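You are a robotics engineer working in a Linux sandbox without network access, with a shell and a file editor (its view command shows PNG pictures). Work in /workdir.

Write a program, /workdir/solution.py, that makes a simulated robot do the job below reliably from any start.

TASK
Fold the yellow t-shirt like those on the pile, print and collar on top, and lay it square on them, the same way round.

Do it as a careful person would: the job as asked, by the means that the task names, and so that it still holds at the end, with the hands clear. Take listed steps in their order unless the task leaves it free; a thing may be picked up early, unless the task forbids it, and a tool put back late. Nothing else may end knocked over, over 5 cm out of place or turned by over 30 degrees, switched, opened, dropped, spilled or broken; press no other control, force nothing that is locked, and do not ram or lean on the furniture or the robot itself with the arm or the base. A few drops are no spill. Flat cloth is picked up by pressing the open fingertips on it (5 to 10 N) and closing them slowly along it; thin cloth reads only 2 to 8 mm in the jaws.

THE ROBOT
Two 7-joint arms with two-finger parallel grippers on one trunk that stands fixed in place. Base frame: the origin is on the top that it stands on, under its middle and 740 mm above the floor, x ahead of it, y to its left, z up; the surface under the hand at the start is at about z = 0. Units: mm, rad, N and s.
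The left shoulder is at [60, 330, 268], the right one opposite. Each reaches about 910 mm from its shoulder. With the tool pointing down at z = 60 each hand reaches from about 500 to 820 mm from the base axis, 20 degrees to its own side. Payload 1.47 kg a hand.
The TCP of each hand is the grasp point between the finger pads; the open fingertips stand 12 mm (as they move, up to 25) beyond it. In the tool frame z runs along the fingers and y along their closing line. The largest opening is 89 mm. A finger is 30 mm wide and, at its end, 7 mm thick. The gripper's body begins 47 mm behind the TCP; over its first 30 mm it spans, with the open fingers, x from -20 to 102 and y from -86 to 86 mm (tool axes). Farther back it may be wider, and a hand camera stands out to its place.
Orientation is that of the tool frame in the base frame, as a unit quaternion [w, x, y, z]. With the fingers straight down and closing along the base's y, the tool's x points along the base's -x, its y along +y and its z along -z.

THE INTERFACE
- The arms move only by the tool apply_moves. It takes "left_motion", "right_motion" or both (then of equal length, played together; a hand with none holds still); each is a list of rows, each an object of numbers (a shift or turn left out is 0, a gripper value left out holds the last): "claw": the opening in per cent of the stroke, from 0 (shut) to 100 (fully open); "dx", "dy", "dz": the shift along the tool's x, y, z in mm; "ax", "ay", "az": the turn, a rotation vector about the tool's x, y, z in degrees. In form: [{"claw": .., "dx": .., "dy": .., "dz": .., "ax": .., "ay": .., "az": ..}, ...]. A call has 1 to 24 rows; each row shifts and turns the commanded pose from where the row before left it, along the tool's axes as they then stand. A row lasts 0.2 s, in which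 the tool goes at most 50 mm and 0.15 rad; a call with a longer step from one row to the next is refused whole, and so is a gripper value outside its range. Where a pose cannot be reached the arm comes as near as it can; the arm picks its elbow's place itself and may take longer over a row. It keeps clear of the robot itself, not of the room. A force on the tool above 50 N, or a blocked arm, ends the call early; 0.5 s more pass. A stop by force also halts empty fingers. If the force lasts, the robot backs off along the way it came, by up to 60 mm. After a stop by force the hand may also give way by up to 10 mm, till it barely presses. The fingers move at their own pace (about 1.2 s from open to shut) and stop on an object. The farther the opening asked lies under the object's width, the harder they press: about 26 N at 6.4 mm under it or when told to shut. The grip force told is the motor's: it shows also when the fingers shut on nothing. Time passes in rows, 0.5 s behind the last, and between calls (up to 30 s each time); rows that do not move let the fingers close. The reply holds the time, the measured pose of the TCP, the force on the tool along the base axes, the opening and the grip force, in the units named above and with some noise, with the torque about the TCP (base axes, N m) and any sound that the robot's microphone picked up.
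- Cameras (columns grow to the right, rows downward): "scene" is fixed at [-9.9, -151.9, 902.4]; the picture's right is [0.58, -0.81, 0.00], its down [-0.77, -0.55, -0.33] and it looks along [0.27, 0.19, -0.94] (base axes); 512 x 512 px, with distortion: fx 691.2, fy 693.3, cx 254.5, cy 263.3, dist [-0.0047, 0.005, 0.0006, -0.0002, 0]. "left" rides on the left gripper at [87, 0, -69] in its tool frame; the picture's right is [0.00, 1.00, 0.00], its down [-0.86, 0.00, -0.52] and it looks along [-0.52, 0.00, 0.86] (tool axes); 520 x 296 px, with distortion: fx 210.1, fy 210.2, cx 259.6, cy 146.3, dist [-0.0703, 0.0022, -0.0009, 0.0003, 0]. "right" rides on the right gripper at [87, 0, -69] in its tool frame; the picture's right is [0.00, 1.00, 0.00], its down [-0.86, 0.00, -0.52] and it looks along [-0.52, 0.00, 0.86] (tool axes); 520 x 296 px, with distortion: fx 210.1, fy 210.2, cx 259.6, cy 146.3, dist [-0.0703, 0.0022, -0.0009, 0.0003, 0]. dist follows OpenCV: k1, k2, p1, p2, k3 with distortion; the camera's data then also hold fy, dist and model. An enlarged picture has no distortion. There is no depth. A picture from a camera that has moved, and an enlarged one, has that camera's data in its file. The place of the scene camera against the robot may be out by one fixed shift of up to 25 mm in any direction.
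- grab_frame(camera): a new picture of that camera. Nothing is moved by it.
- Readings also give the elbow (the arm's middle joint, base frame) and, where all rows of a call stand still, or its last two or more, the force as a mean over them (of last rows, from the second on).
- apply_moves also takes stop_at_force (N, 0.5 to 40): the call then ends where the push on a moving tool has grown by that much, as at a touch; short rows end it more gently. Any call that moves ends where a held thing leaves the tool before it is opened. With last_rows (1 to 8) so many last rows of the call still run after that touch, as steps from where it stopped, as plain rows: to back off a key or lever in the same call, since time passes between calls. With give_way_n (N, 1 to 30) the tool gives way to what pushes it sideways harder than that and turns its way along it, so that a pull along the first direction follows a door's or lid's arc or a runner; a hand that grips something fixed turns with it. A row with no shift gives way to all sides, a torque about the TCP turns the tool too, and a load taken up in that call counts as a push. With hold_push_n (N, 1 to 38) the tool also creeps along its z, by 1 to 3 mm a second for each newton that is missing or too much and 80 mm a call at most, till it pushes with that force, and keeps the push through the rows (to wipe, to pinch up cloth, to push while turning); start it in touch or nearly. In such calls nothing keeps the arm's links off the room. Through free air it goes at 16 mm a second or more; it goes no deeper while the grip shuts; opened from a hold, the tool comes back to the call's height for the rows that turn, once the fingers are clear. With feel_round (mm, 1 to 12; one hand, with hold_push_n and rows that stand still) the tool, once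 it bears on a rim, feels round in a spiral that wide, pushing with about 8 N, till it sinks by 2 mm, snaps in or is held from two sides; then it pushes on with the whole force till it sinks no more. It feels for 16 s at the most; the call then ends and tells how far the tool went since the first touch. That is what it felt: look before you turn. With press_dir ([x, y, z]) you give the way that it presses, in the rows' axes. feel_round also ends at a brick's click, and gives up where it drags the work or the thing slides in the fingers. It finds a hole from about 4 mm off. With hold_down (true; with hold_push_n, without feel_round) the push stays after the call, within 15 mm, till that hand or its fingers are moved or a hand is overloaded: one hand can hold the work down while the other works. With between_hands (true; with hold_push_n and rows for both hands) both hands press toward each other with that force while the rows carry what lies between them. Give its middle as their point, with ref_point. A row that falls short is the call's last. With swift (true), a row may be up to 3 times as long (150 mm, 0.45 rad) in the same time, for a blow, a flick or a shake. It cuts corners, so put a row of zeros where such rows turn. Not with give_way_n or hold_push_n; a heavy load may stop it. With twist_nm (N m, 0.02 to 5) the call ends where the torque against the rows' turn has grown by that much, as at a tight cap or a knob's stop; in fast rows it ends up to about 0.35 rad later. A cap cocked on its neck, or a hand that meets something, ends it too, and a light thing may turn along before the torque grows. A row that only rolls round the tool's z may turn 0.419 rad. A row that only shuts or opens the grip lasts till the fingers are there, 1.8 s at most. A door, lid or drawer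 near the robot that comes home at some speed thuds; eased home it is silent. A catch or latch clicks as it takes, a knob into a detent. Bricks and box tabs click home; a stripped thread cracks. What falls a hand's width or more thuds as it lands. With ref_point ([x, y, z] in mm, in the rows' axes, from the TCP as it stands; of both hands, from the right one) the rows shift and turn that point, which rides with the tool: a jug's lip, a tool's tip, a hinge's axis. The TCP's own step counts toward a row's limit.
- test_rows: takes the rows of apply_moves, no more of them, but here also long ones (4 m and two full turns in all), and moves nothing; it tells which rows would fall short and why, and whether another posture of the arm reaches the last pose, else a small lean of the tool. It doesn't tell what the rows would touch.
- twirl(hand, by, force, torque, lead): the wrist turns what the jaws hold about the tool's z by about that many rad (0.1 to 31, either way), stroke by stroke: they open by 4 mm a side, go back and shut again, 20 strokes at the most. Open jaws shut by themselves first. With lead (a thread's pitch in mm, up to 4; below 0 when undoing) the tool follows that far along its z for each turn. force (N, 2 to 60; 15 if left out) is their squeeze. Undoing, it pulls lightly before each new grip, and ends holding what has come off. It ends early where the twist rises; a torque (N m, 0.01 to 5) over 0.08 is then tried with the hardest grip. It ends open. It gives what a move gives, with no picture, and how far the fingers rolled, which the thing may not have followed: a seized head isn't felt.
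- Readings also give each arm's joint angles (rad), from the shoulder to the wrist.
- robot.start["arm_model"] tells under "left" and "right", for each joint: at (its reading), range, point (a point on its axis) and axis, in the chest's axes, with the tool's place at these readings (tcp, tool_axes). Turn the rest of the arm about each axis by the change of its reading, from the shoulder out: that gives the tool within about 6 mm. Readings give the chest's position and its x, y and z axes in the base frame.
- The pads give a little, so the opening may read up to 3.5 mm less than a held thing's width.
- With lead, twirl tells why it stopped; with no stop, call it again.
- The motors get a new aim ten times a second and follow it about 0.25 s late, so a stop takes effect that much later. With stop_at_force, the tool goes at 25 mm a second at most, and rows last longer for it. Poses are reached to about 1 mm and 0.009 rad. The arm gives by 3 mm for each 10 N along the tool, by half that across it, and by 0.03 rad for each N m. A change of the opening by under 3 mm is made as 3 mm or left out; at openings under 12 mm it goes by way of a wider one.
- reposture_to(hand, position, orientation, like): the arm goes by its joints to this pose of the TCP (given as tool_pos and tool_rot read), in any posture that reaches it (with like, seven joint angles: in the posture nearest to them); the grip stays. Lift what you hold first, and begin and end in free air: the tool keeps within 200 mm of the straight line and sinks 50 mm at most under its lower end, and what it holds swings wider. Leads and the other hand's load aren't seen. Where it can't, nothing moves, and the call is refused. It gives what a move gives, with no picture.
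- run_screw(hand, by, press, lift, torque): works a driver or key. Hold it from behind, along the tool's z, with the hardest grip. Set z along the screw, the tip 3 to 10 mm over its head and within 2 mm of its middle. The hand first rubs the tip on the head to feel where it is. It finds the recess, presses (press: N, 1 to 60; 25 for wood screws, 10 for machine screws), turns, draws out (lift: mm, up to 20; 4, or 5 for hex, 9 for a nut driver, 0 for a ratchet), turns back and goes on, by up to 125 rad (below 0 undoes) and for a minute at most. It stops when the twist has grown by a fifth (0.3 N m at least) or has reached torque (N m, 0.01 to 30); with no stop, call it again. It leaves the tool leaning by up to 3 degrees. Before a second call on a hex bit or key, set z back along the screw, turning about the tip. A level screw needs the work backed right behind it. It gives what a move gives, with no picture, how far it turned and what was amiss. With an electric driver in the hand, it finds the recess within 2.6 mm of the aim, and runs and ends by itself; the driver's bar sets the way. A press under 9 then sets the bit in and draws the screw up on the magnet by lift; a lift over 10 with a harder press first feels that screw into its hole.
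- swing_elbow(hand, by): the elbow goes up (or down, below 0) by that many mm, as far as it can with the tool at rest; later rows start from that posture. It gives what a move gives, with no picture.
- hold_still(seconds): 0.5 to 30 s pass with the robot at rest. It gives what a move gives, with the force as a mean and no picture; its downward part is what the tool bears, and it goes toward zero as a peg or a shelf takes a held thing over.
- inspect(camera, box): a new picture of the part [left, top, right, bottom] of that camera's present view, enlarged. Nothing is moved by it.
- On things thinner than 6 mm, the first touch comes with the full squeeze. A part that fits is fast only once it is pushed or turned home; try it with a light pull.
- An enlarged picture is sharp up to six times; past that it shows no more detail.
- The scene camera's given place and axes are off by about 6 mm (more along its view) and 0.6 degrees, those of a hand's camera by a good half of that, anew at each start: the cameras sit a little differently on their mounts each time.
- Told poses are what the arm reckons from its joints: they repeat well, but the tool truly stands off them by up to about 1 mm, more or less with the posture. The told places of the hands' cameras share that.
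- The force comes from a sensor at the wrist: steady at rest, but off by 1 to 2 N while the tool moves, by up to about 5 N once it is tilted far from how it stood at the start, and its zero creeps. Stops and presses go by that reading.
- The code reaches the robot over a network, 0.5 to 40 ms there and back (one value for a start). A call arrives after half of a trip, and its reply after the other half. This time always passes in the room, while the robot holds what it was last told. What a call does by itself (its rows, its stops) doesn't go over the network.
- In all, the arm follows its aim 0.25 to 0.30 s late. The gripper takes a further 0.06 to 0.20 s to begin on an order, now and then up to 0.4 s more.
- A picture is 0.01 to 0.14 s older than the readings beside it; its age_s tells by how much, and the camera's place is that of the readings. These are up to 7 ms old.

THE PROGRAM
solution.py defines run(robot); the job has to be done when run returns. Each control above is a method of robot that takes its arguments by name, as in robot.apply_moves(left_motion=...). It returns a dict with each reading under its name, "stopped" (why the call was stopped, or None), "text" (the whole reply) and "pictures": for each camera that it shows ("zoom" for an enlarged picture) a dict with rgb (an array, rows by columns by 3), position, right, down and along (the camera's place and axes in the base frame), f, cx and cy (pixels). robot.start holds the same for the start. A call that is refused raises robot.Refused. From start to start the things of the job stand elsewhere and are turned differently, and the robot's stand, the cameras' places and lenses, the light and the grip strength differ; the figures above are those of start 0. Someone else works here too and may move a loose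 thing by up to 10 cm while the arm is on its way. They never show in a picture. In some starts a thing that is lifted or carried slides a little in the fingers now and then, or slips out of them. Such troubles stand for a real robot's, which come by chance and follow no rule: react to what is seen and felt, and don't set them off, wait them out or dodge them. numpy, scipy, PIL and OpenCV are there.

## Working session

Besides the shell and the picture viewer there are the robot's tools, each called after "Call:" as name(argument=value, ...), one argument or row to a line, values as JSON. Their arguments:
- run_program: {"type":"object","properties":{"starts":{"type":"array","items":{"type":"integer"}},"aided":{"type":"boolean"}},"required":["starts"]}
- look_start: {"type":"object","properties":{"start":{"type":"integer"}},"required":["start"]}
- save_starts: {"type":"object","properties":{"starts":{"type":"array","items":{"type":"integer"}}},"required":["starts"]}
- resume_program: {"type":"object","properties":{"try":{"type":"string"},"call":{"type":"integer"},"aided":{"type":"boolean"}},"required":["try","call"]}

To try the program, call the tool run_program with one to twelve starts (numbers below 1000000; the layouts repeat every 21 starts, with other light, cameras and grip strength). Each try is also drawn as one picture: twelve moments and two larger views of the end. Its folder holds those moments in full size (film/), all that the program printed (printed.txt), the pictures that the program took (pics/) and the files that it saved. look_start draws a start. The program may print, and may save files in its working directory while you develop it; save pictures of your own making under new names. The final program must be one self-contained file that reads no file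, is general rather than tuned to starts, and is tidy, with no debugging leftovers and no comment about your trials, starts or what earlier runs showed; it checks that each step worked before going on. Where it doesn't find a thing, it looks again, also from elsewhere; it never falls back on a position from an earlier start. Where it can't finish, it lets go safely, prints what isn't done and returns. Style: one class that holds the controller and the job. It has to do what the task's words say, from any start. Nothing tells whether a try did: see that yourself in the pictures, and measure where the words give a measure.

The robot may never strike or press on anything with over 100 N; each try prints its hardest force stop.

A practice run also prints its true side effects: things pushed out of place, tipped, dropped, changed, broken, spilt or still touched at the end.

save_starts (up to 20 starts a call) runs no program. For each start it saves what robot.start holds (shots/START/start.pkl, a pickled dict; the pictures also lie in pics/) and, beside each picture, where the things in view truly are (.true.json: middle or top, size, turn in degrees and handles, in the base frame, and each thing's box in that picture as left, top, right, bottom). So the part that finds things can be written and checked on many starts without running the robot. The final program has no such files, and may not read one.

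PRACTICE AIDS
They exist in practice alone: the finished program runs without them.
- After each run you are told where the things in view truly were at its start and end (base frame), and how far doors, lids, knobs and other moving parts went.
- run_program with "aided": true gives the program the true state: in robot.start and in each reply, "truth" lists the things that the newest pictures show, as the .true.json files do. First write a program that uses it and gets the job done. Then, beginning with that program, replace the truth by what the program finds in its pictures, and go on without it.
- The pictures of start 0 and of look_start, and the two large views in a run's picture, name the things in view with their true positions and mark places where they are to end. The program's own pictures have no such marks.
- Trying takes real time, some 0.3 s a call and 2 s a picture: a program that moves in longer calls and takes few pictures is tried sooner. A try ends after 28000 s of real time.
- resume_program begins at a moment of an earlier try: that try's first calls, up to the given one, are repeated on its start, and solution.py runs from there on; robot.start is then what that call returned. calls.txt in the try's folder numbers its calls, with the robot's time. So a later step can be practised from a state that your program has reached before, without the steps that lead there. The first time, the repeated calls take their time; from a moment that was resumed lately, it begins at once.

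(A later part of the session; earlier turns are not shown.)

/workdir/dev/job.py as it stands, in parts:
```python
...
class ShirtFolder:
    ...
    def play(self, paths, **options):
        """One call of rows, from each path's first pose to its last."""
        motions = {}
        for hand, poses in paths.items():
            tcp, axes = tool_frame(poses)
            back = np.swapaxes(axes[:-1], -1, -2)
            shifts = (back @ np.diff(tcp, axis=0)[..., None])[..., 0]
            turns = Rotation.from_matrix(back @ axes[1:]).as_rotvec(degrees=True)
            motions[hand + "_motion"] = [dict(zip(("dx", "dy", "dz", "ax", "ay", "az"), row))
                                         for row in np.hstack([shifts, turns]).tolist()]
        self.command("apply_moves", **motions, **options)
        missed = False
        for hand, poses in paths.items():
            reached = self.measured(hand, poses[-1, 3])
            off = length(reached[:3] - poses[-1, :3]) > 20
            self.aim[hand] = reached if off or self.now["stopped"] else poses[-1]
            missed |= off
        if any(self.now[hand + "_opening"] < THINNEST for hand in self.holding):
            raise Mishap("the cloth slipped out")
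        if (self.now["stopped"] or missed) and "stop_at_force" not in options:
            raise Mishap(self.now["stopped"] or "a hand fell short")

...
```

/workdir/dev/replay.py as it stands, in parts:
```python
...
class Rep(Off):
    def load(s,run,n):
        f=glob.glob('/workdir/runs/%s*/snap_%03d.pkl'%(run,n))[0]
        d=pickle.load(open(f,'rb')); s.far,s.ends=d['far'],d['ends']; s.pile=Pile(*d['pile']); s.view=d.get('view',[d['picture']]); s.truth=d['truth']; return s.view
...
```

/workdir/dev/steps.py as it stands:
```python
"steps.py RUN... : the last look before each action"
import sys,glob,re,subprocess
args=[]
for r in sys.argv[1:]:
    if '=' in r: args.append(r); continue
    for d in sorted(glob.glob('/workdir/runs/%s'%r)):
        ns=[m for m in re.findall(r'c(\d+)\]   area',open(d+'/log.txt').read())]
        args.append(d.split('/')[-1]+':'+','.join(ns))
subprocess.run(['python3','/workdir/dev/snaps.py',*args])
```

View /workdir/tmp/a.png

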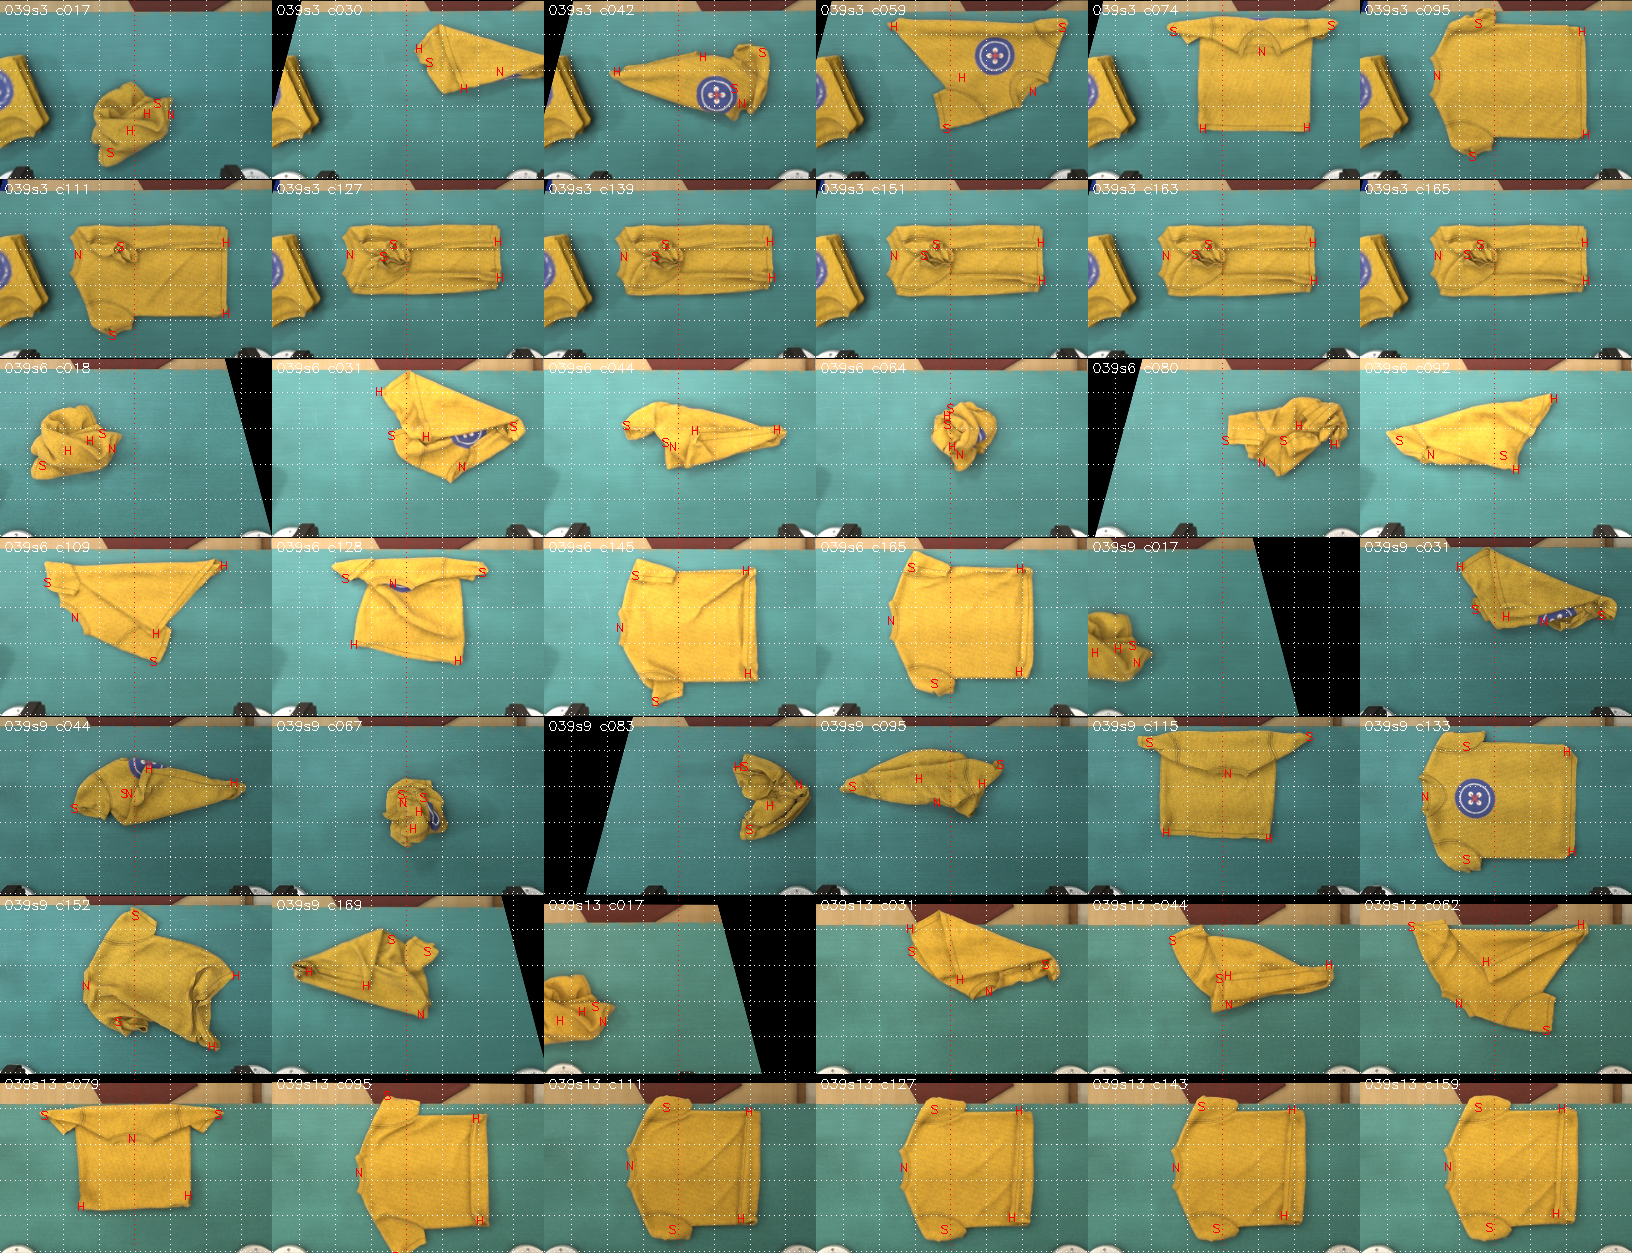

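```bash
cd /workdir; b(){ grep -E " c($2)\]" runs/039_start$1/moves.txt | sed -E 's/^\[[0-9]+s t=[0-9]+ /[/' | sed 's/ T\[[^]]*\]//g; s/apply_moves//; s/_motion//g' | cut -c1-${3:-300}; }; echo 5; cat runs/039_start5/moves.txt | tail -4 | sed 's/ T\[[^]]*\]//g' | cut -c1-300; echo 2; b 2 '5[2-8]'; echo 6; b 6 '4[9]|5[0-3]'; echo 9; b 9 '5[0-4]'; echo 15; b 15 '10[0-6]|17[1-9]'
```

```text
5
[20s t=14 c7] reposture_to {'hand': 'left'} l:[400, 439, 261, 0, 0, 0] F[-0.1, -0.2, -0.1] o0.0 q3=-0.0 e[-6, 311, 558] r:[449, -220, 459, 0, -20, 0] F[0.0, -0.6, 0.3] o0.0 q3=-0.0 e[-14, -358, 555]  
[23s t=16 c8] reposture_to {'hand': 'right'} l:[400, 439, 260, 0, 0, 0] F[0.2, 0.0, -0.3] o0.0 q3=-0.0 e[-6, 311, 558] r:[310, 246, 360, 30, -12, 0] F[-0.1, -0.4, 0.1] o0.0 q3=0.0 e[121, -168, 510]  
[27s t=19 c9] apply_moves {'right_motion': 1} l:[400, 440, 260, 0, 0, 0] F[0.0, 0.1, -0.1] o0.0 q3=-0.0 e[-6, 311, 558] r:[310, 246, 361, 30, -12, 0] F[0.2, -0.4, -0.2] o88.9 q3=0.0 e[121, -168, 510]  
[33s t=22 c12] reposture_to {'hand': 'right'} l:[400, 439, 260, 0, 0, 0] F[-0.1, -0.1, 0.0] o0.0 q3=-0.0 e[-6, 311, 558] r:[400, -440, 260, 0, 0, 0] F[-0.4, -0.5, 0.3] o88.9 q3=-0.0 e[-6, -311, 558]  
2
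[c52]  {'left': 3, 'right': 3, 'hold_push_n': 7.0} l:[392, 118, 2, 91, 0, 0] F[-1.0, -0.1, 8.2] o4.3 q3=0.1 e[145, 279, 549] r:[388, -301, 3, -97, 0, 0] F[0.0, -0.8, 5.0] o5.2 q3=0.0 e[110, -326, 561]  
[c53]  {'left': 12, 'right': 12} l:[349, 206, 380, 91, 0, 0] F[-0.2, -0.5, -0.3] o4.3 q3=-0.0 e[-27, 372, 550] r:[349, -204, 380, -97, 0, 0] F[-0.1, 0.0, -0.1] o4.3 q3=0.2 e[-40, -337, 548]  
[c54]  {'left': 4, 'right': 4, 'stop_at_force': 2.5} l:[350, 242, 380, 91, 0, 0] F[-0.4, -1.8, -0.1] o4.3 q3=-0.1 e[-37, 377, 545] r:[349, -239, 381, -96, 0, 0] F[0.1, 1.4, -0.3] o4.3 q3=0.1 e[-48, -339, 545]  
[c55]  {'left': 2, 'right': 2} l:[321, 239, 370, 91, -3, 0] F[-0.4, -1.4, -0.1] o4.3 q3=-0.0 e[-56, 386, 537] r:[321, -236, 370, -96, -3, 0] F[-0.5, 0.4, -0.2] o4.3 q3=0.2 e[-70, -341, 536]  
[c56] reposture_to {'hand': 'right'} l:[321, 239, 370, 91, -3, 0] F[-0.4, -1.5, -0.2] o4.3 q3=-0.0 e[-56, 386, 537] r:[322, -237, 370, -96, -3, 0] F[-0.4, 0.9, -0.1] o4.3 q3=0.0 e[-59, -374, 537]  
[c57]  {'left': 1, 'right': 1} l:[292, 238, 361, 91, -6, 0] F[-0.5, -1.1, -0.1] o4.3 q3=0.0 e[-75, 391, 526] r:[293, -238, 359, -97, -6, 0] F[-0.5, 0.8, -0.5] o4.3 q3=0.1 e[-79, -378, 527]  
[c58]  {'right': 3} l:[293, 239, 360, 91, -6, 0] F[-0.3, -0.4, -0.3] o4.3 q3=0.0 e[-75, 391, 526] r:[292, -237, 360, -96, -6, 0] F[-0.3, -0.5, -0.1] o35.7 q3=0.1 e[-78, -378, 527]  
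6
[c49]  {'left': 3, 'right': 3, 'hold_push_n': 7.0} l:[414, 139, 2, -86, -1, 0] F[-0.2, -0.1, 7.2] o3.7 q3=0.0 e[153, 283, 547] r:[390, -274, 2, 104, 0, 0] F[0.5, -0.9, 7.0] o6.9 q3=-0.0 e[114, -321, 561]  
[c50]  {'left': 12, 'right': 12} l:[349, 202, 380, -83, 0, 0] F[-0.2, -0.7, 0.0] o3.7 q3=0.0 e[-27, 368, 550] r:[351, -201, 380, 107, 0, 0] F[0.0, -0.2, 0.2] o6.4 q3=0.1 e[-31, -352, 551]  
[c51]  {'left': 4, 'right': 4, 'stop_at_force': 2.5} l:[350, 239, 380, -83, 0, 0] F[-0.4, -2.5, -0.3] o3.7 q3=-0.1 e[-38, 374, 545] r:[351, -238, 381, 107, 0, 0] F[0.0, 2.2, 0.1] o6.4 q3=0.0 e[-40, -356, 547]  
[c52]  {'left': 2, 'right': 2} l:[321, 236, 370, -83, 3, 0] F[-0.1, -1.8, -0.3] o3.7 q3=0.0 e[-56, 379, 538] r:[322, -236, 371, 103, 3, 0] F[0.0, 1.4, 0.0] o6.4 q3=0.1 e[-67, -356, 536]  
[c53]  {'left': 3} l:[320, 237, 371, -83, 3, 0] F[0.0, -0.4, 0.2] o35.6 q3=-0.0 e[-56, 379, 538] r:[322, -236, 371, 103, 3, 1] F[0.1, -0.4, -0.3] o6.4 q3=0.1 e[-66, -356, 536]  
9
[c50]  {'left': 12, 'right': 12} l:[348, 216, 380, -69, 0, 0] F[0.1, 0.3, 0.1] o4.8 q3=-0.1 e[-29, 381, 548] r:[349, -217, 380, 94, 0, 0] F[0.2, 0.0, 0.1] o3.2 q3=0.1 e[-40, -347, 548]  
[c51]  {'left': 3, 'right': 3, 'stop_at_force': 2.5} l:[348, 240, 380, -69, 0, 0] F[-0.1, -0.3, -0.4] o4.8 q3=-0.1 e[-35, 385, 545] r:[350, -239, 380, 94, 0, 0] F[-0.1, 0.7, -0.4] o3.2 q3=0.1 e[-45, -349, 546]  
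[c52]  {'left': 2, 'right': 2} l:[320, 236, 371, -69, 3, 0] F[-0.6, -0.6, -0.1] o4.8 q3=-0.1 e[-50, 389, 538] r:[320, -236, 370, 94, 3, 0] F[0.2, 0.4, -0.2] o3.2 q3=0.1 e[-69, -353, 535]  
[c53] reposture_to {'hand': 'right'} l:[320, 236, 371, -69, 3, 0] F[-0.6, -0.5, -0.4] o4.8 q3=-0.1 e[-50, 389, 538] r:[321, -236, 370, 94, 3, 0] F[0.1, 0.5, -0.2] o3.2 q3=0.0 e[-58, -379, 537]  
[c54]  {'left': 1, 'right': 1} l:[291, 236, 361, -69, 6, 0] F[-0.2, -0.4, -0.2] o4.8 q3=-0.0 e[-63, 399, 530] r:[292, -237, 360, 94, 6, 0] F[-0.1, 0.0, 0.3] o3.2 q3=0.1 e[-80, -387, 524]  
15
[c100] reposture_to {'hand': 'left'} l:[314, 0, 480, 0, -12, 0] F[0.3, -0.4, -0.7] o35.5 q3=0.0 e[61, 328, 566] r:[400, -440, 260, 0, 0, 0] F[-0.3, 0.0, -0.1] o35.5 q3=-0.0 e[-6, -311, 558]  
[c101]  {'left': 1} l:[314, 0, 480, 0, -12, 0] F[0.5, -0.8, -0.2] o88.8 q3=0.0 e[61, 328, 566] r:[400, -440, 260, 0, 0, 0] F[-0.2, 0.0, -0.1] o35.5 q3=-0.0 e[-7, -311, 558]  
[c105] reposture_to {'hand': 'left'} l:[400, 439, 260, 0, 0, 0] F[-0.2, -0.3, 0.2] o88.8 q3=-0.0 e[-6, 311, 558] r:[400, -440, 260, 0, 0, 0] F[-0.3, 0.1, -0.1] o35.5 q3=-0.0 e[-7, -311, 558]  
[c106] reposture_to {'hand': 'right'} l:[400, 439, 260, 0, 0, 0] F[-0.3, -0.4, -0.2] o88.8 q3=-0.0 e[-6, 311, 558] r:[313, -8, 480, 0, -12, 0] F[-0.2, 0.0, 0.2] o35.5 q3=0.0 e[56, -334, 566]  
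[c171] reposture_to {'hand': 'right'} l:[399, 440, 259, 0, 0, 0] F[-1.1, -0.3, -0.3] o31.2 q3=-0.0 e[-7, 311, 557] r:[400, -440, 260, 0, 0, 0] F[-0.3, -0.2, 0.0] o88.8 q3=-0.0 e[-5, -310, 558]  
[c172] reposture_to {'hand': 'left'} l:[226, 516, 360, 0, -12, 0] F[0.0, -0.6, -1.1] o31.2 q3=0.0 e[-35, 165, 497] r:[400, -440, 260, 0, 0, 0] F[-0.1, -0.1, -0.3] o88.8 q3=-0.0 e[-5, -310, 558]  
[c173]  {'left': 1} l:[226, 516, 360, 0, -12, 0] F[-0.4, -0.8, -0.6] o88.8 q3=0.0 e[-35, 166, 497] r:[400, -440, 260, 0, 0, 0] F[-0.2, -0.1, 0.0] o88.8 q3=-0.0 e[-5, -310, 558]  
[c177] reposture_to {'hand': 'left'} l:[400, 440, 259, 0, 0, 0] F[-0.1, -0.3, -0.3] o88.8 q3=-0.0 e[-6, 310, 558] r:[400, -440, 260, 0, 0, 0] F[-0.2, -0.1, -0.1] o88.8 q3=-0.0 e[-5, -310, 558]  
[c178] reposture_to {'hand': 'left'} l:[224, 515, 359, 0, -12, 0] F[-0.2, -0.3, -0.8] o88.8 q3=0.0 e[-36, 164, 496] r:[400, -440, 260, 0, 0, 0] F[-0.2, 0.0, -0.1] o88.8 q3=-0.0 e[-5, -310, 558]  
```

```bash
cd /workdir; b(){ grep -E " c($2)\]" runs/039_start$1/moves.txt | sed -E 's/^\[[0-9]+s t=[0-9]+ /[/' | sed 's/ T\[[^]]*\]//g; s/ e\[[^]]*\]//g; s/apply_moves//; s/_motion//g' | cut -c1-${3:-300}; }; echo 1; b 1 '2[0-7]' 420; echo 10; b 10 '2[1-5]|9[0-3]|10[2-4]|15[6-9]|160' 420; echo 3; b 3 '13[0-3]|14[3-5]|15[5-7]'; echo 15; b 15 '7[6-8]|8[89]|90'; tail -5 runs/039_start15/calls.txt | cut -c1-400
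```

```text
1
[c20] reposture_to {'hand': 'left'} l:[400, 439, 261, 0, 0, 0] F[0.1, -0.1, 0.0] o88.7 q3=-0.0 r:[400, -440, 260, 0, 0, 0] F[-0.1, -0.1, 0.1] o88.7 q3=-0.0  
[c21] reposture_to {'hand': 'right'} l:[400, 440, 261, 0, 0, 0] F[0.2, -0.1, 0.0] o88.7 q3=-0.0 r:[179, 78, 120, 79, 24, 0] F[-0.4, -1.0, -0.3] o88.7 q3=0.0  
[c22]  {'right': 1} l:[400, 439, 261, 0, 0, 0] F[0.1, -0.2, 0.0] o88.7 q3=-0.0 r:[179, 78, 120, 79, 24, 0] F[-0.1, -0.8, -0.1] o69.9 q3=0.0  
[c23]  {'right': 5} l:[400, 439, 261, 0, 0, 0] F[0.1, -0.2, 0.0] o88.7 q3=-0.0 r:[175, 61, 4, 79, 24, 0] F[-0.5, -0.9, 0.1] o69.9 q3=0.0  
[c24]  {'right': 24, 'stop_at_force': 25} l:[400, 439, 261, 0, 0, 0] F[0.2, -0.2, 0.0] o88.7 q3=-0.0 r:[281, -293, 6, 79, 24, 1] F[-2.1, 5.4, 10.2] o72.5 q3=-0.3  
[c25]  {'right': 2, 'stop_at_force': 25} l:[400, 439, 261, 0, 0, 0] F[0.2, -0.3, 0.1] o88.7 q3=-0.0 r:[291, -323, 6, 79, 24, 1] F[-2.3, 5.6, 10.9] o72.5 q3=-0.4  
[c26]  {'right': 7} l:[400, 440, 261, 0, 0, 0] F[0.4, -0.2, 0.1] o88.7 q3=-0.0 r:[298, -296, 29, 79, 24, 0] F[-0.3, -0.6, 0.1] o69.6 q3=-0.4 stopped in row 3 (right hand): the held thing left the tool; the commanded pose is now the measured one ['stopped in row 3 (right hand): the held thing left the tool; the commanded pose is now the measured one']
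[c27] reposture_to {'hand': 'right'} l:[400, 440, 261, 0, 0, 0] F[0.3, -0.2, 0.1] o88.7 q3=-0.0 r:[400, -439, 260, 0, 0, 0] F[-0.4, -0.2, -0.1] o69.3 q3=-0.0  
10
[c21] reposture_to {'hand': 'left'} l:[245, -26, 120, -100, 24, 0] F[0.2, -0.4, 0.1] o88.4 q3=0.0 r:[401, -440, 260, 0, 0, 0] F[0.0, 0.0, -0.2] o88.4 q3=-0.0  
[c22]  {'left': 6} l:[248, -8, -1, -99, 24, 0] F[0.0, -0.3, 0.1] o88.4 q3=0.0 r:[401, -439, 260, 0, 0, 0] F[-0.1, 0.0, -0.1] o88.4 q3=-0.0  
[c23]  {'left': 16, 'stop_at_force': 25} l:[318, 200, 4, -99, 24, 0] F[-0.2, -0.6, 3.0] o89.2 q3=-0.2 r:[401, -439, 260, 0, 0, 0] F[0.0, 0.2, -0.1] o88.4 q3=-0.0 stopped in row 14 (left hand): the force on the tool changed by as much as was asked; the commanded pose now lies on the row's line, as far along as the tool got 
[c24]  {'left': 7} l:[310, 151, 130, -99, 24, 0] F[0.1, -0.3, 0.1] o88.4 q3=-0.1 r:[401, -439, 260, 0, 0, 0] F[0.1, 0.0, 0.0] o88.4 q3=-0.0  
[c25] reposture_to {'hand': 'left'} l:[332, 398, 360, -60, -12, 0] F[0.1, -0.1, -0.1] o88.4 q3=-0.0 r:[401, -439, 260, 0, 0, 0] F[0.1, 0.0, -0.1] o88.4 q3=-0.0  
[c90]  {'left': 1, 'right': 1} l:[307, 65, 111, -143, 0, 0] F[0.1, -0.1, 0.2] o39.6 q3=0.0 r:[262, -214, 110, -53, 12, -12] F[0.3, 0.0, 0.0] o40.0 q3=-0.0  
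[c91]  {'left': 4, 'right': 4} l:[307, 65, 9, -142, 0, 0] F[0.3, -0.2, 0.1] o39.6 q3=0.0 r:[263, -214, 16, -53, 24, 0] F[0.0, 0.0, 0.0] o40.0 q3=-0.3  
[c92]  {'left': 3, 'right': 3, 'hold_push_n': 7.0} l:[309, 62, 2, -142, 0, 1] F[1.1, -0.7, 6.6] o4.8 q3=0.0 r:[261, -210, 7, -53, 24, 0] F[-0.4, -1.3, 7.3] o0.0 q3=-0.3  
[c93]  {'left': 3, 'right': 3} l:[309, 62, 2, -142, 0, 1] F[0.1, 0.1, 0.3] o35.5 q3=0.0 r:[261, -210, 8, -53, 24, 0] F[-0.2, -0.2, 0.1] o35.9 q3=-0.3  
[c102]  {'left': 1, 'right': 1} l:[312, 59, 110, -143, 0, 0] F[0.3, 0.1, 0.3] o39.6 q3=0.0 r:[260, -213, 109, -53, 12, -12] F[0.2, 0.2, -0.3] o40.0 q3=-0.0  
[c103]  {'left': 4, 'right': 4} l:[311, 58, 9, -143, 0, 0] F[-0.1, -0.1, 0.3] o39.6 q3=0.0 r:[260, -213, 16, -53, 24, 0] F[-0.1, 0.3, -0.5] o40.0 q3=-0.3  
[c104]  {'left': 3, 'right': 3, 'hold_push_n': 7.0} l:[314, 56, 2, -143, 0, 0] F[0.3, -1.7, 7.0] o4.4 q3=0.0 r:[258, -209, 7, -53, 24, 0] F[-0.5, 0.3, 7.9] o0.0 q3=-0.3  
[c156] reposture_to {'hand': 'left'} l:[394, 440, 120, -103, -24, 0] F[0.5, 0.4, 0.2] o35.1 q3=-0.1 r:[400, -440, 260, 0, 0, 0] F[0.0, -0.2, -0.3] o35.9 q3=-0.0  
[c157]  {'left': 1} l:[394, 440, 120, -103, -24, 0] F[0.5, 0.4, 0.3] o88.4 q3=-0.1 r:[400, -440, 260, 0, 0, 0] F[0.0, -0.3, -0.2] o35.9 q3=-0.0  
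[c158]  {'left': 6} l:[390, 423, -1, -103, -24, 0] F[0.1, 0.3, -0.1] o88.4 q3=0.0 r:[400, -440, 260, 0, 0, 0] F[-0.1, -0.2, 0.0] o35.9 q3=-0.0  
[c159]  {'left': 14, 'stop_at_force': 25} l:[319, 212, 1, -103, -24, 0] F[1.6, 3.2, 4.0] o89.2 q3=0.3 r:[400, -440, 260, 0, 0, 0] F[0.1, -0.3, -0.1] o35.9 q3=-0.0  
[c160]  {'left': 7} l:[330, 260, 131, -103, -24, 0] F[0.0, 0.4, -0.1] o88.4 q3=0.2 r:[400, -440, 260, 0, 0, 0] F[-0.2, -0.3, -0.2] o35.9 q3=-0.0  
3
[c130]  {'right': 1} l:[262, 163, 110, -179, 0, 0] F[-0.4, -0.5, -0.1] o31.5 q3=-0.0 r:[512, 159, 110, 1, 0, 0] F[-0.5, -0.5, 0.2] o31.9 q3=0.0  
[c131]  {'left': 3, 'right': 3} l:[317, 162, 10, -179, 0, 0] F[-0.6, -0.5, 0.6] o31.5 q3=-0.1 r:[457, 161, 14, 1, 12, 0] F[-0.3, -0.5, 0.5] o31.9 q3=0.1  
[c132]  {'left': 3, 'right': 3, 'hold_push_n': 7.0} l:[318, 161, 1, -179, 0, 0] F[-2.0, -0.1, 8.4] o0.0 q3=-0.1 r:[455, 161, 3, 1, 12, 0] F[-0.1, -1.0, 3.6] o0.0 q3=0.1  
[c133]  {'left': 3, 'right': 3} l:[318, 161, 1, -179, 0, 0] F[-0.7, 0.0, 1.7] o35.9 q3=-0.1 r:[454, 161, 2, 1, 12, 0] F[-0.7, -0.6, 5.1] o35.9 q3=0.1  
[c143]  {'left': 3, 'right': 3} l:[314, 151, 8, -179, 0, 0] F[-0.7, -0.5, 0.3] o35.9 q3=-0.1 r:[454, 154, 12, 1, 12, 0] F[-0.3, -0.6, -0.1] o31.9 q3=0.1  
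[c144]  {'left': 3, 'right': 3, 'hold_push_n': 7.0} l:[314, 151, 2, -179, 0, 0] F[-1.8, 0.0, 5.6] o0.0 q3=-0.1 r:[453, 155, 4, 1, 11, 0] F[-0.2, -1.8, 3.9] o0.0 q3=0.1  
[c145]  {'left': 3, 'right': 3} l:[314, 151, 3, -179, 0, 0] F[-0.6, -0.1, 0.9] o35.9 q3=-0.1 r:[453, 155, 5, 1, 12, 0] F[-0.2, -0.1, 1.0] o35.9 q3=0.1  
[c155]  {'left': 3, 'right': 3} l:[314, 158, 9, -178, 0, 0] F[-0.4, -0.6, 0.2] o35.9 q3=-0.1 r:[454, 159, 13, 1, 12, 0] F[-0.4, -0.4, -0.2] o31.9 q3=0.1  
[c156]  {'left': 3, 'right': 3, 'hold_push_n': 7.0} l:[315, 157, 1, -179, 0, 0] F[-2.3, 0.5, 8.0] o0.0 q3=-0.1 r:[453, 159, 4, 1, 12, 1] F[-0.4, -1.5, 4.2] o0.0 q3=0.1  
[c157]  {'left': 3, 'right': 3} l:[315, 157, 2, -179, 0, 0] F[-0.3, -0.3, 1.0] o35.9 q3=-0.1 r:[453, 159, 5, 1, 12, 0] F[-0.3, -0.2, 0.8] o35.9 q3=0.1  
15
[c76]  {'left': 1, 'right': 1} l:[240, 151, 110, 46, 0, 0] F[-0.2, -0.1, -0.1] o40.5 q3=0.0 r:[244, -126, 110, 136, 0, 0] F[-0.2, 0.0, -0.1] o40.0 q3=-0.0  
[c77]  {'left': 5, 'right': 5} l:[241, 151, 15, 46, 24, 0] F[0.0, 0.2, 2.8] o40.5 q3=-0.5 r:[243, -126, 9, 135, 0, 0] F[-0.1, 0.1, -0.2] o40.0 q3=-0.0  
[c78]  {'left': 3, 'right': 3, 'hold_push_n': 7.0} l:[239, 149, 9, 46, 24, 0] F[0.2, 0.1, 2.3] o0.0 q3=-0.5 r:[245, -123, 2, 135, 0, 0] F[1.0, 1.1, 6.4] o4.8 q3=-0.0  
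[c88]  {'left': 1, 'right': 1} l:[239, 143, 110, 43, 0, 0] F[-0.5, -0.5, 0.0] o40.0 q3=-0.0 r:[242, -121, 110, 133, 0, 0] F[-0.3, 0.2, -0.1] o40.0 q3=0.0  
[c89]  {'left': 3, 'right': 3} l:[239, 143, 12, 43, 12, 0] F[0.0, -0.2, 1.7] o40.0 q3=-0.3 r:[241, -122, 9, 133, 0, 0] F[-0.6, 0.1, 0.1] o40.0 q3=-0.0  
[c90]  {'left': 3, 'right': 3, 'hold_push_n': 7.0} l:[238, 141, 4, 43, 12, 0] F[-0.5, -0.2, 6.7] o1.5 q3=-0.3 r:[242, -120, 2, 133, 0, -1] F[1.0, 0.9, 6.2] o4.8 q3=-0.0  
175 354.5 s reposture_to
176 356.1 s reposture_to
177 356.2 s grab_frame
178 356.2 s inspect
179 358.0 s reposture_to
```

```bash
cd /workdir; b(){ grep -E " c($2)\]" runs/039_start$1/moves.txt | sed -E 's/^\[[0-9]+s t=[0-9]+ /[/' | sed 's/ T\[[^]]*\]//g; s/ e\[[^]]*\]//g; s/apply_moves//; s/_motion//g' | cut -c1-${3:-220}; }; b 9 '13[6-9]|14[0-8]'; python3 - <<'E'
import pickle
d=pickle.load(open('/workdir/shots/4/start.pkl','rb'))
print([j['range'] for j in d['arm_model']['right']['joints']] if 'joints' in d['arm_model']['right'] else d['arm_model']['right'])
print({k:v for k,v in d['pictures']['left'].items() if k!='rgb'})
E
python3 dev/steps.py 039_start10 039_start15 box=40,600,-380,380 res=2.8
```

```text
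[c136]  {'left': 1, 'right': 1} l:[225, -191, 110, -48, 0, 0] F[-0.2, 0.3, 0.0] o40.4 q3=0.0 r:[492, -198, 110, 42, 0, 0] F[0.3, -0.1, 0.2] o40.0 q3=0.1  
[c137]  {'left': 3, 'right': 3} l:[224, -192, 10, -48, 0, 0] F[-0.1, 0.2, 0.2] o40.4 q3=0.0 r:[492, -197, 10, 42, 0, 0] F[0.4, -0.1, 0.2] o40.0 q3=-0.0  
[c138]  {'left': 3, 'right': 3, 'hold_push_n': 7.0} l:[224, -194, 2, -48, 0, 0] F[-0.6, 1.9, 7.6] o2.4 q3=0.0 r:[492, -197, 2, 42, 0, 0] F[-2.3, -0.7, 7.7] o3.6 q3=-0.0  
[c139]  {'left': 15, 'right': 15} l:[234, -18, 454, -48, 0, 0] F[0.2, 0.3, -0.3] o2.4 q3=0.0 r:[498, -29, 454, 27, -12, 0] F[0.0, -0.1, -0.3] o3.6 q3=0.1  
[c140]  {'left': 24, 'right': 24} l:[430, 264, 453, -1, 1, 0] F[-5.3, -6.2, -0.4] o2.8 q3=-0.4 r:[296, 42, 455, 58, 0, 0] F[5.5, 6.4, -0.4] o3.6 q3=0.3  
[c141]  {'left': 9, 'right': 9} l:[492, 244, 452, -30, 1, 0] F[-13.2, 2.0, 0.4] o2.8 q3=-0.5 r:[240, 241, 454, 43, -12, 23] F[13.1, -1.6, -1.0] o3.6 q3=0.4  
[c142] reposture_to {'hand': 'left'} l:[490, 244, 455, -30, 1, 0] F[-12.5, 1.6, 0.4] o2.8 q3=-0.5 r:[239, 242, 454, 43, -12, 23] F[12.2, -2.0, -0.9] o3.6 q3=0.4  
[c143] reposture_to {'hand': 'right'} l:[489, 244, 455, -30, 1, 0] F[-12.6, 1.4, -0.1] o2.8 q3=-0.5 r:[239, 239, 454, 44, -12, 23] F[12.4, -1.5, -0.9] o3.6 q3=0.0  
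[c144] hold_still {'seconds': 1.5} l:[489, 244, 455, -30, 1, 0] F[-12.6, 1.5, 0.0] o2.8 q3=-0.5 r:[239, 239, 455, 44, -12, 23] F[12.4, -1.8, -0.9] o3.6 q3=0.0  
[c145]  {'left': 23, 'right': 23} l:[494, -201, 11, -46, 1, 0] F[-15.7, 3.3, 0.4] o2.8 q3=-0.2 r:[232, -188, 17, 46, 11, 12] F[15.5, -3.0, 0.7] o3.6 q3=-0.4  
[c146]  {'left': 3, 'right': 3} l:[487, -200, 8, -46, 2, 0] F[-2.7, 1.3, 0.2] o36.0 q3=-0.2 r:[239, -187, 19, 45, 10, 12] F[2.8, -1.0, -0.5] o36.0 q3=-0.4  
[c147]  {'left': 3, 'right': 3} l:[500, -207, 113, -45, 0, 1] F[-4.1, 0.8, -0.7] o36.0 q3=-0.2 r:[226, -201, 114, 47, 12, 13] F[4.0, -1.2, 0.1] o37.2 q3=-0.4  
[c148] reposture_to {'hand': 'left'} l:[400, 440, 260, 0, 0, 0] F[-0.3, -0.1, -0.4] o35.6 q3=-0.0 r:[224, -200, 113, 47, 12, 13] F[0.3, -0.3, -0.3] o35.6 q3=-0.4  
{'at': [1.27601, -0.78767, -0.69551, 2.15234, -0.47124, 1.63694, -2.43561], 'range': [[-3.05433, 3.05433], [-2.02458, 2.05949], [-3.05433, 3.05433], [-0.05236, 3.15905], [-3.05433, 3.05433], [-1.65806, 3.10669], [-3.05433, 3.05433]], 'point': [[60.0, -330.0, 0.0], [60.0, -330.0, 0.0], [-0.3, -528.7, 206.7], [40.1, -511.3, 235.3], [318.8, -318.4, 327.2], [318.8, -318.4, 327.2], [376.5, -268.8, 230.3]], 'axis': [[0.0, 0.0, 1.0], [-0.9569, 0.2905, 0.0], [-0.2059, -0.6782, 0.7055], [-0.6033, 0.6556, 0.4542], [0.757, 0.65, 0.0672], [-0.6515, 0.7586, 0.0013], [0.0, 0.0016, -1.0]], 'slides': [False, False, False, False, False, False, False], 'tcp': [376.5, -268.5, 80.5], 'tool_axes': [[-1.0, -0.0036, 0.0], [-0.0036, 1.0, 0.0016], [0.0, 0.0016, -1.0]]}
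{'position': array([298.3,  74.3, 417.9]), 'right': array([-4.e-04,  1.e+00, -9.e-04]), 'down': array([8.554e-01, 7.000e-04, 5.179e-01]), 'along': array([ 5.179e-01, -6.000e-04, -8.554e-01]), 'f': 210.1, 'cx': 259.6, 'cy': 146.3, 'fy': 210.2, 'dist': array([-0.0703,  0.0022, -0.0009,  0.0003,  0.    ]), 'model': 'radial', 'age_s': 0.039}
```

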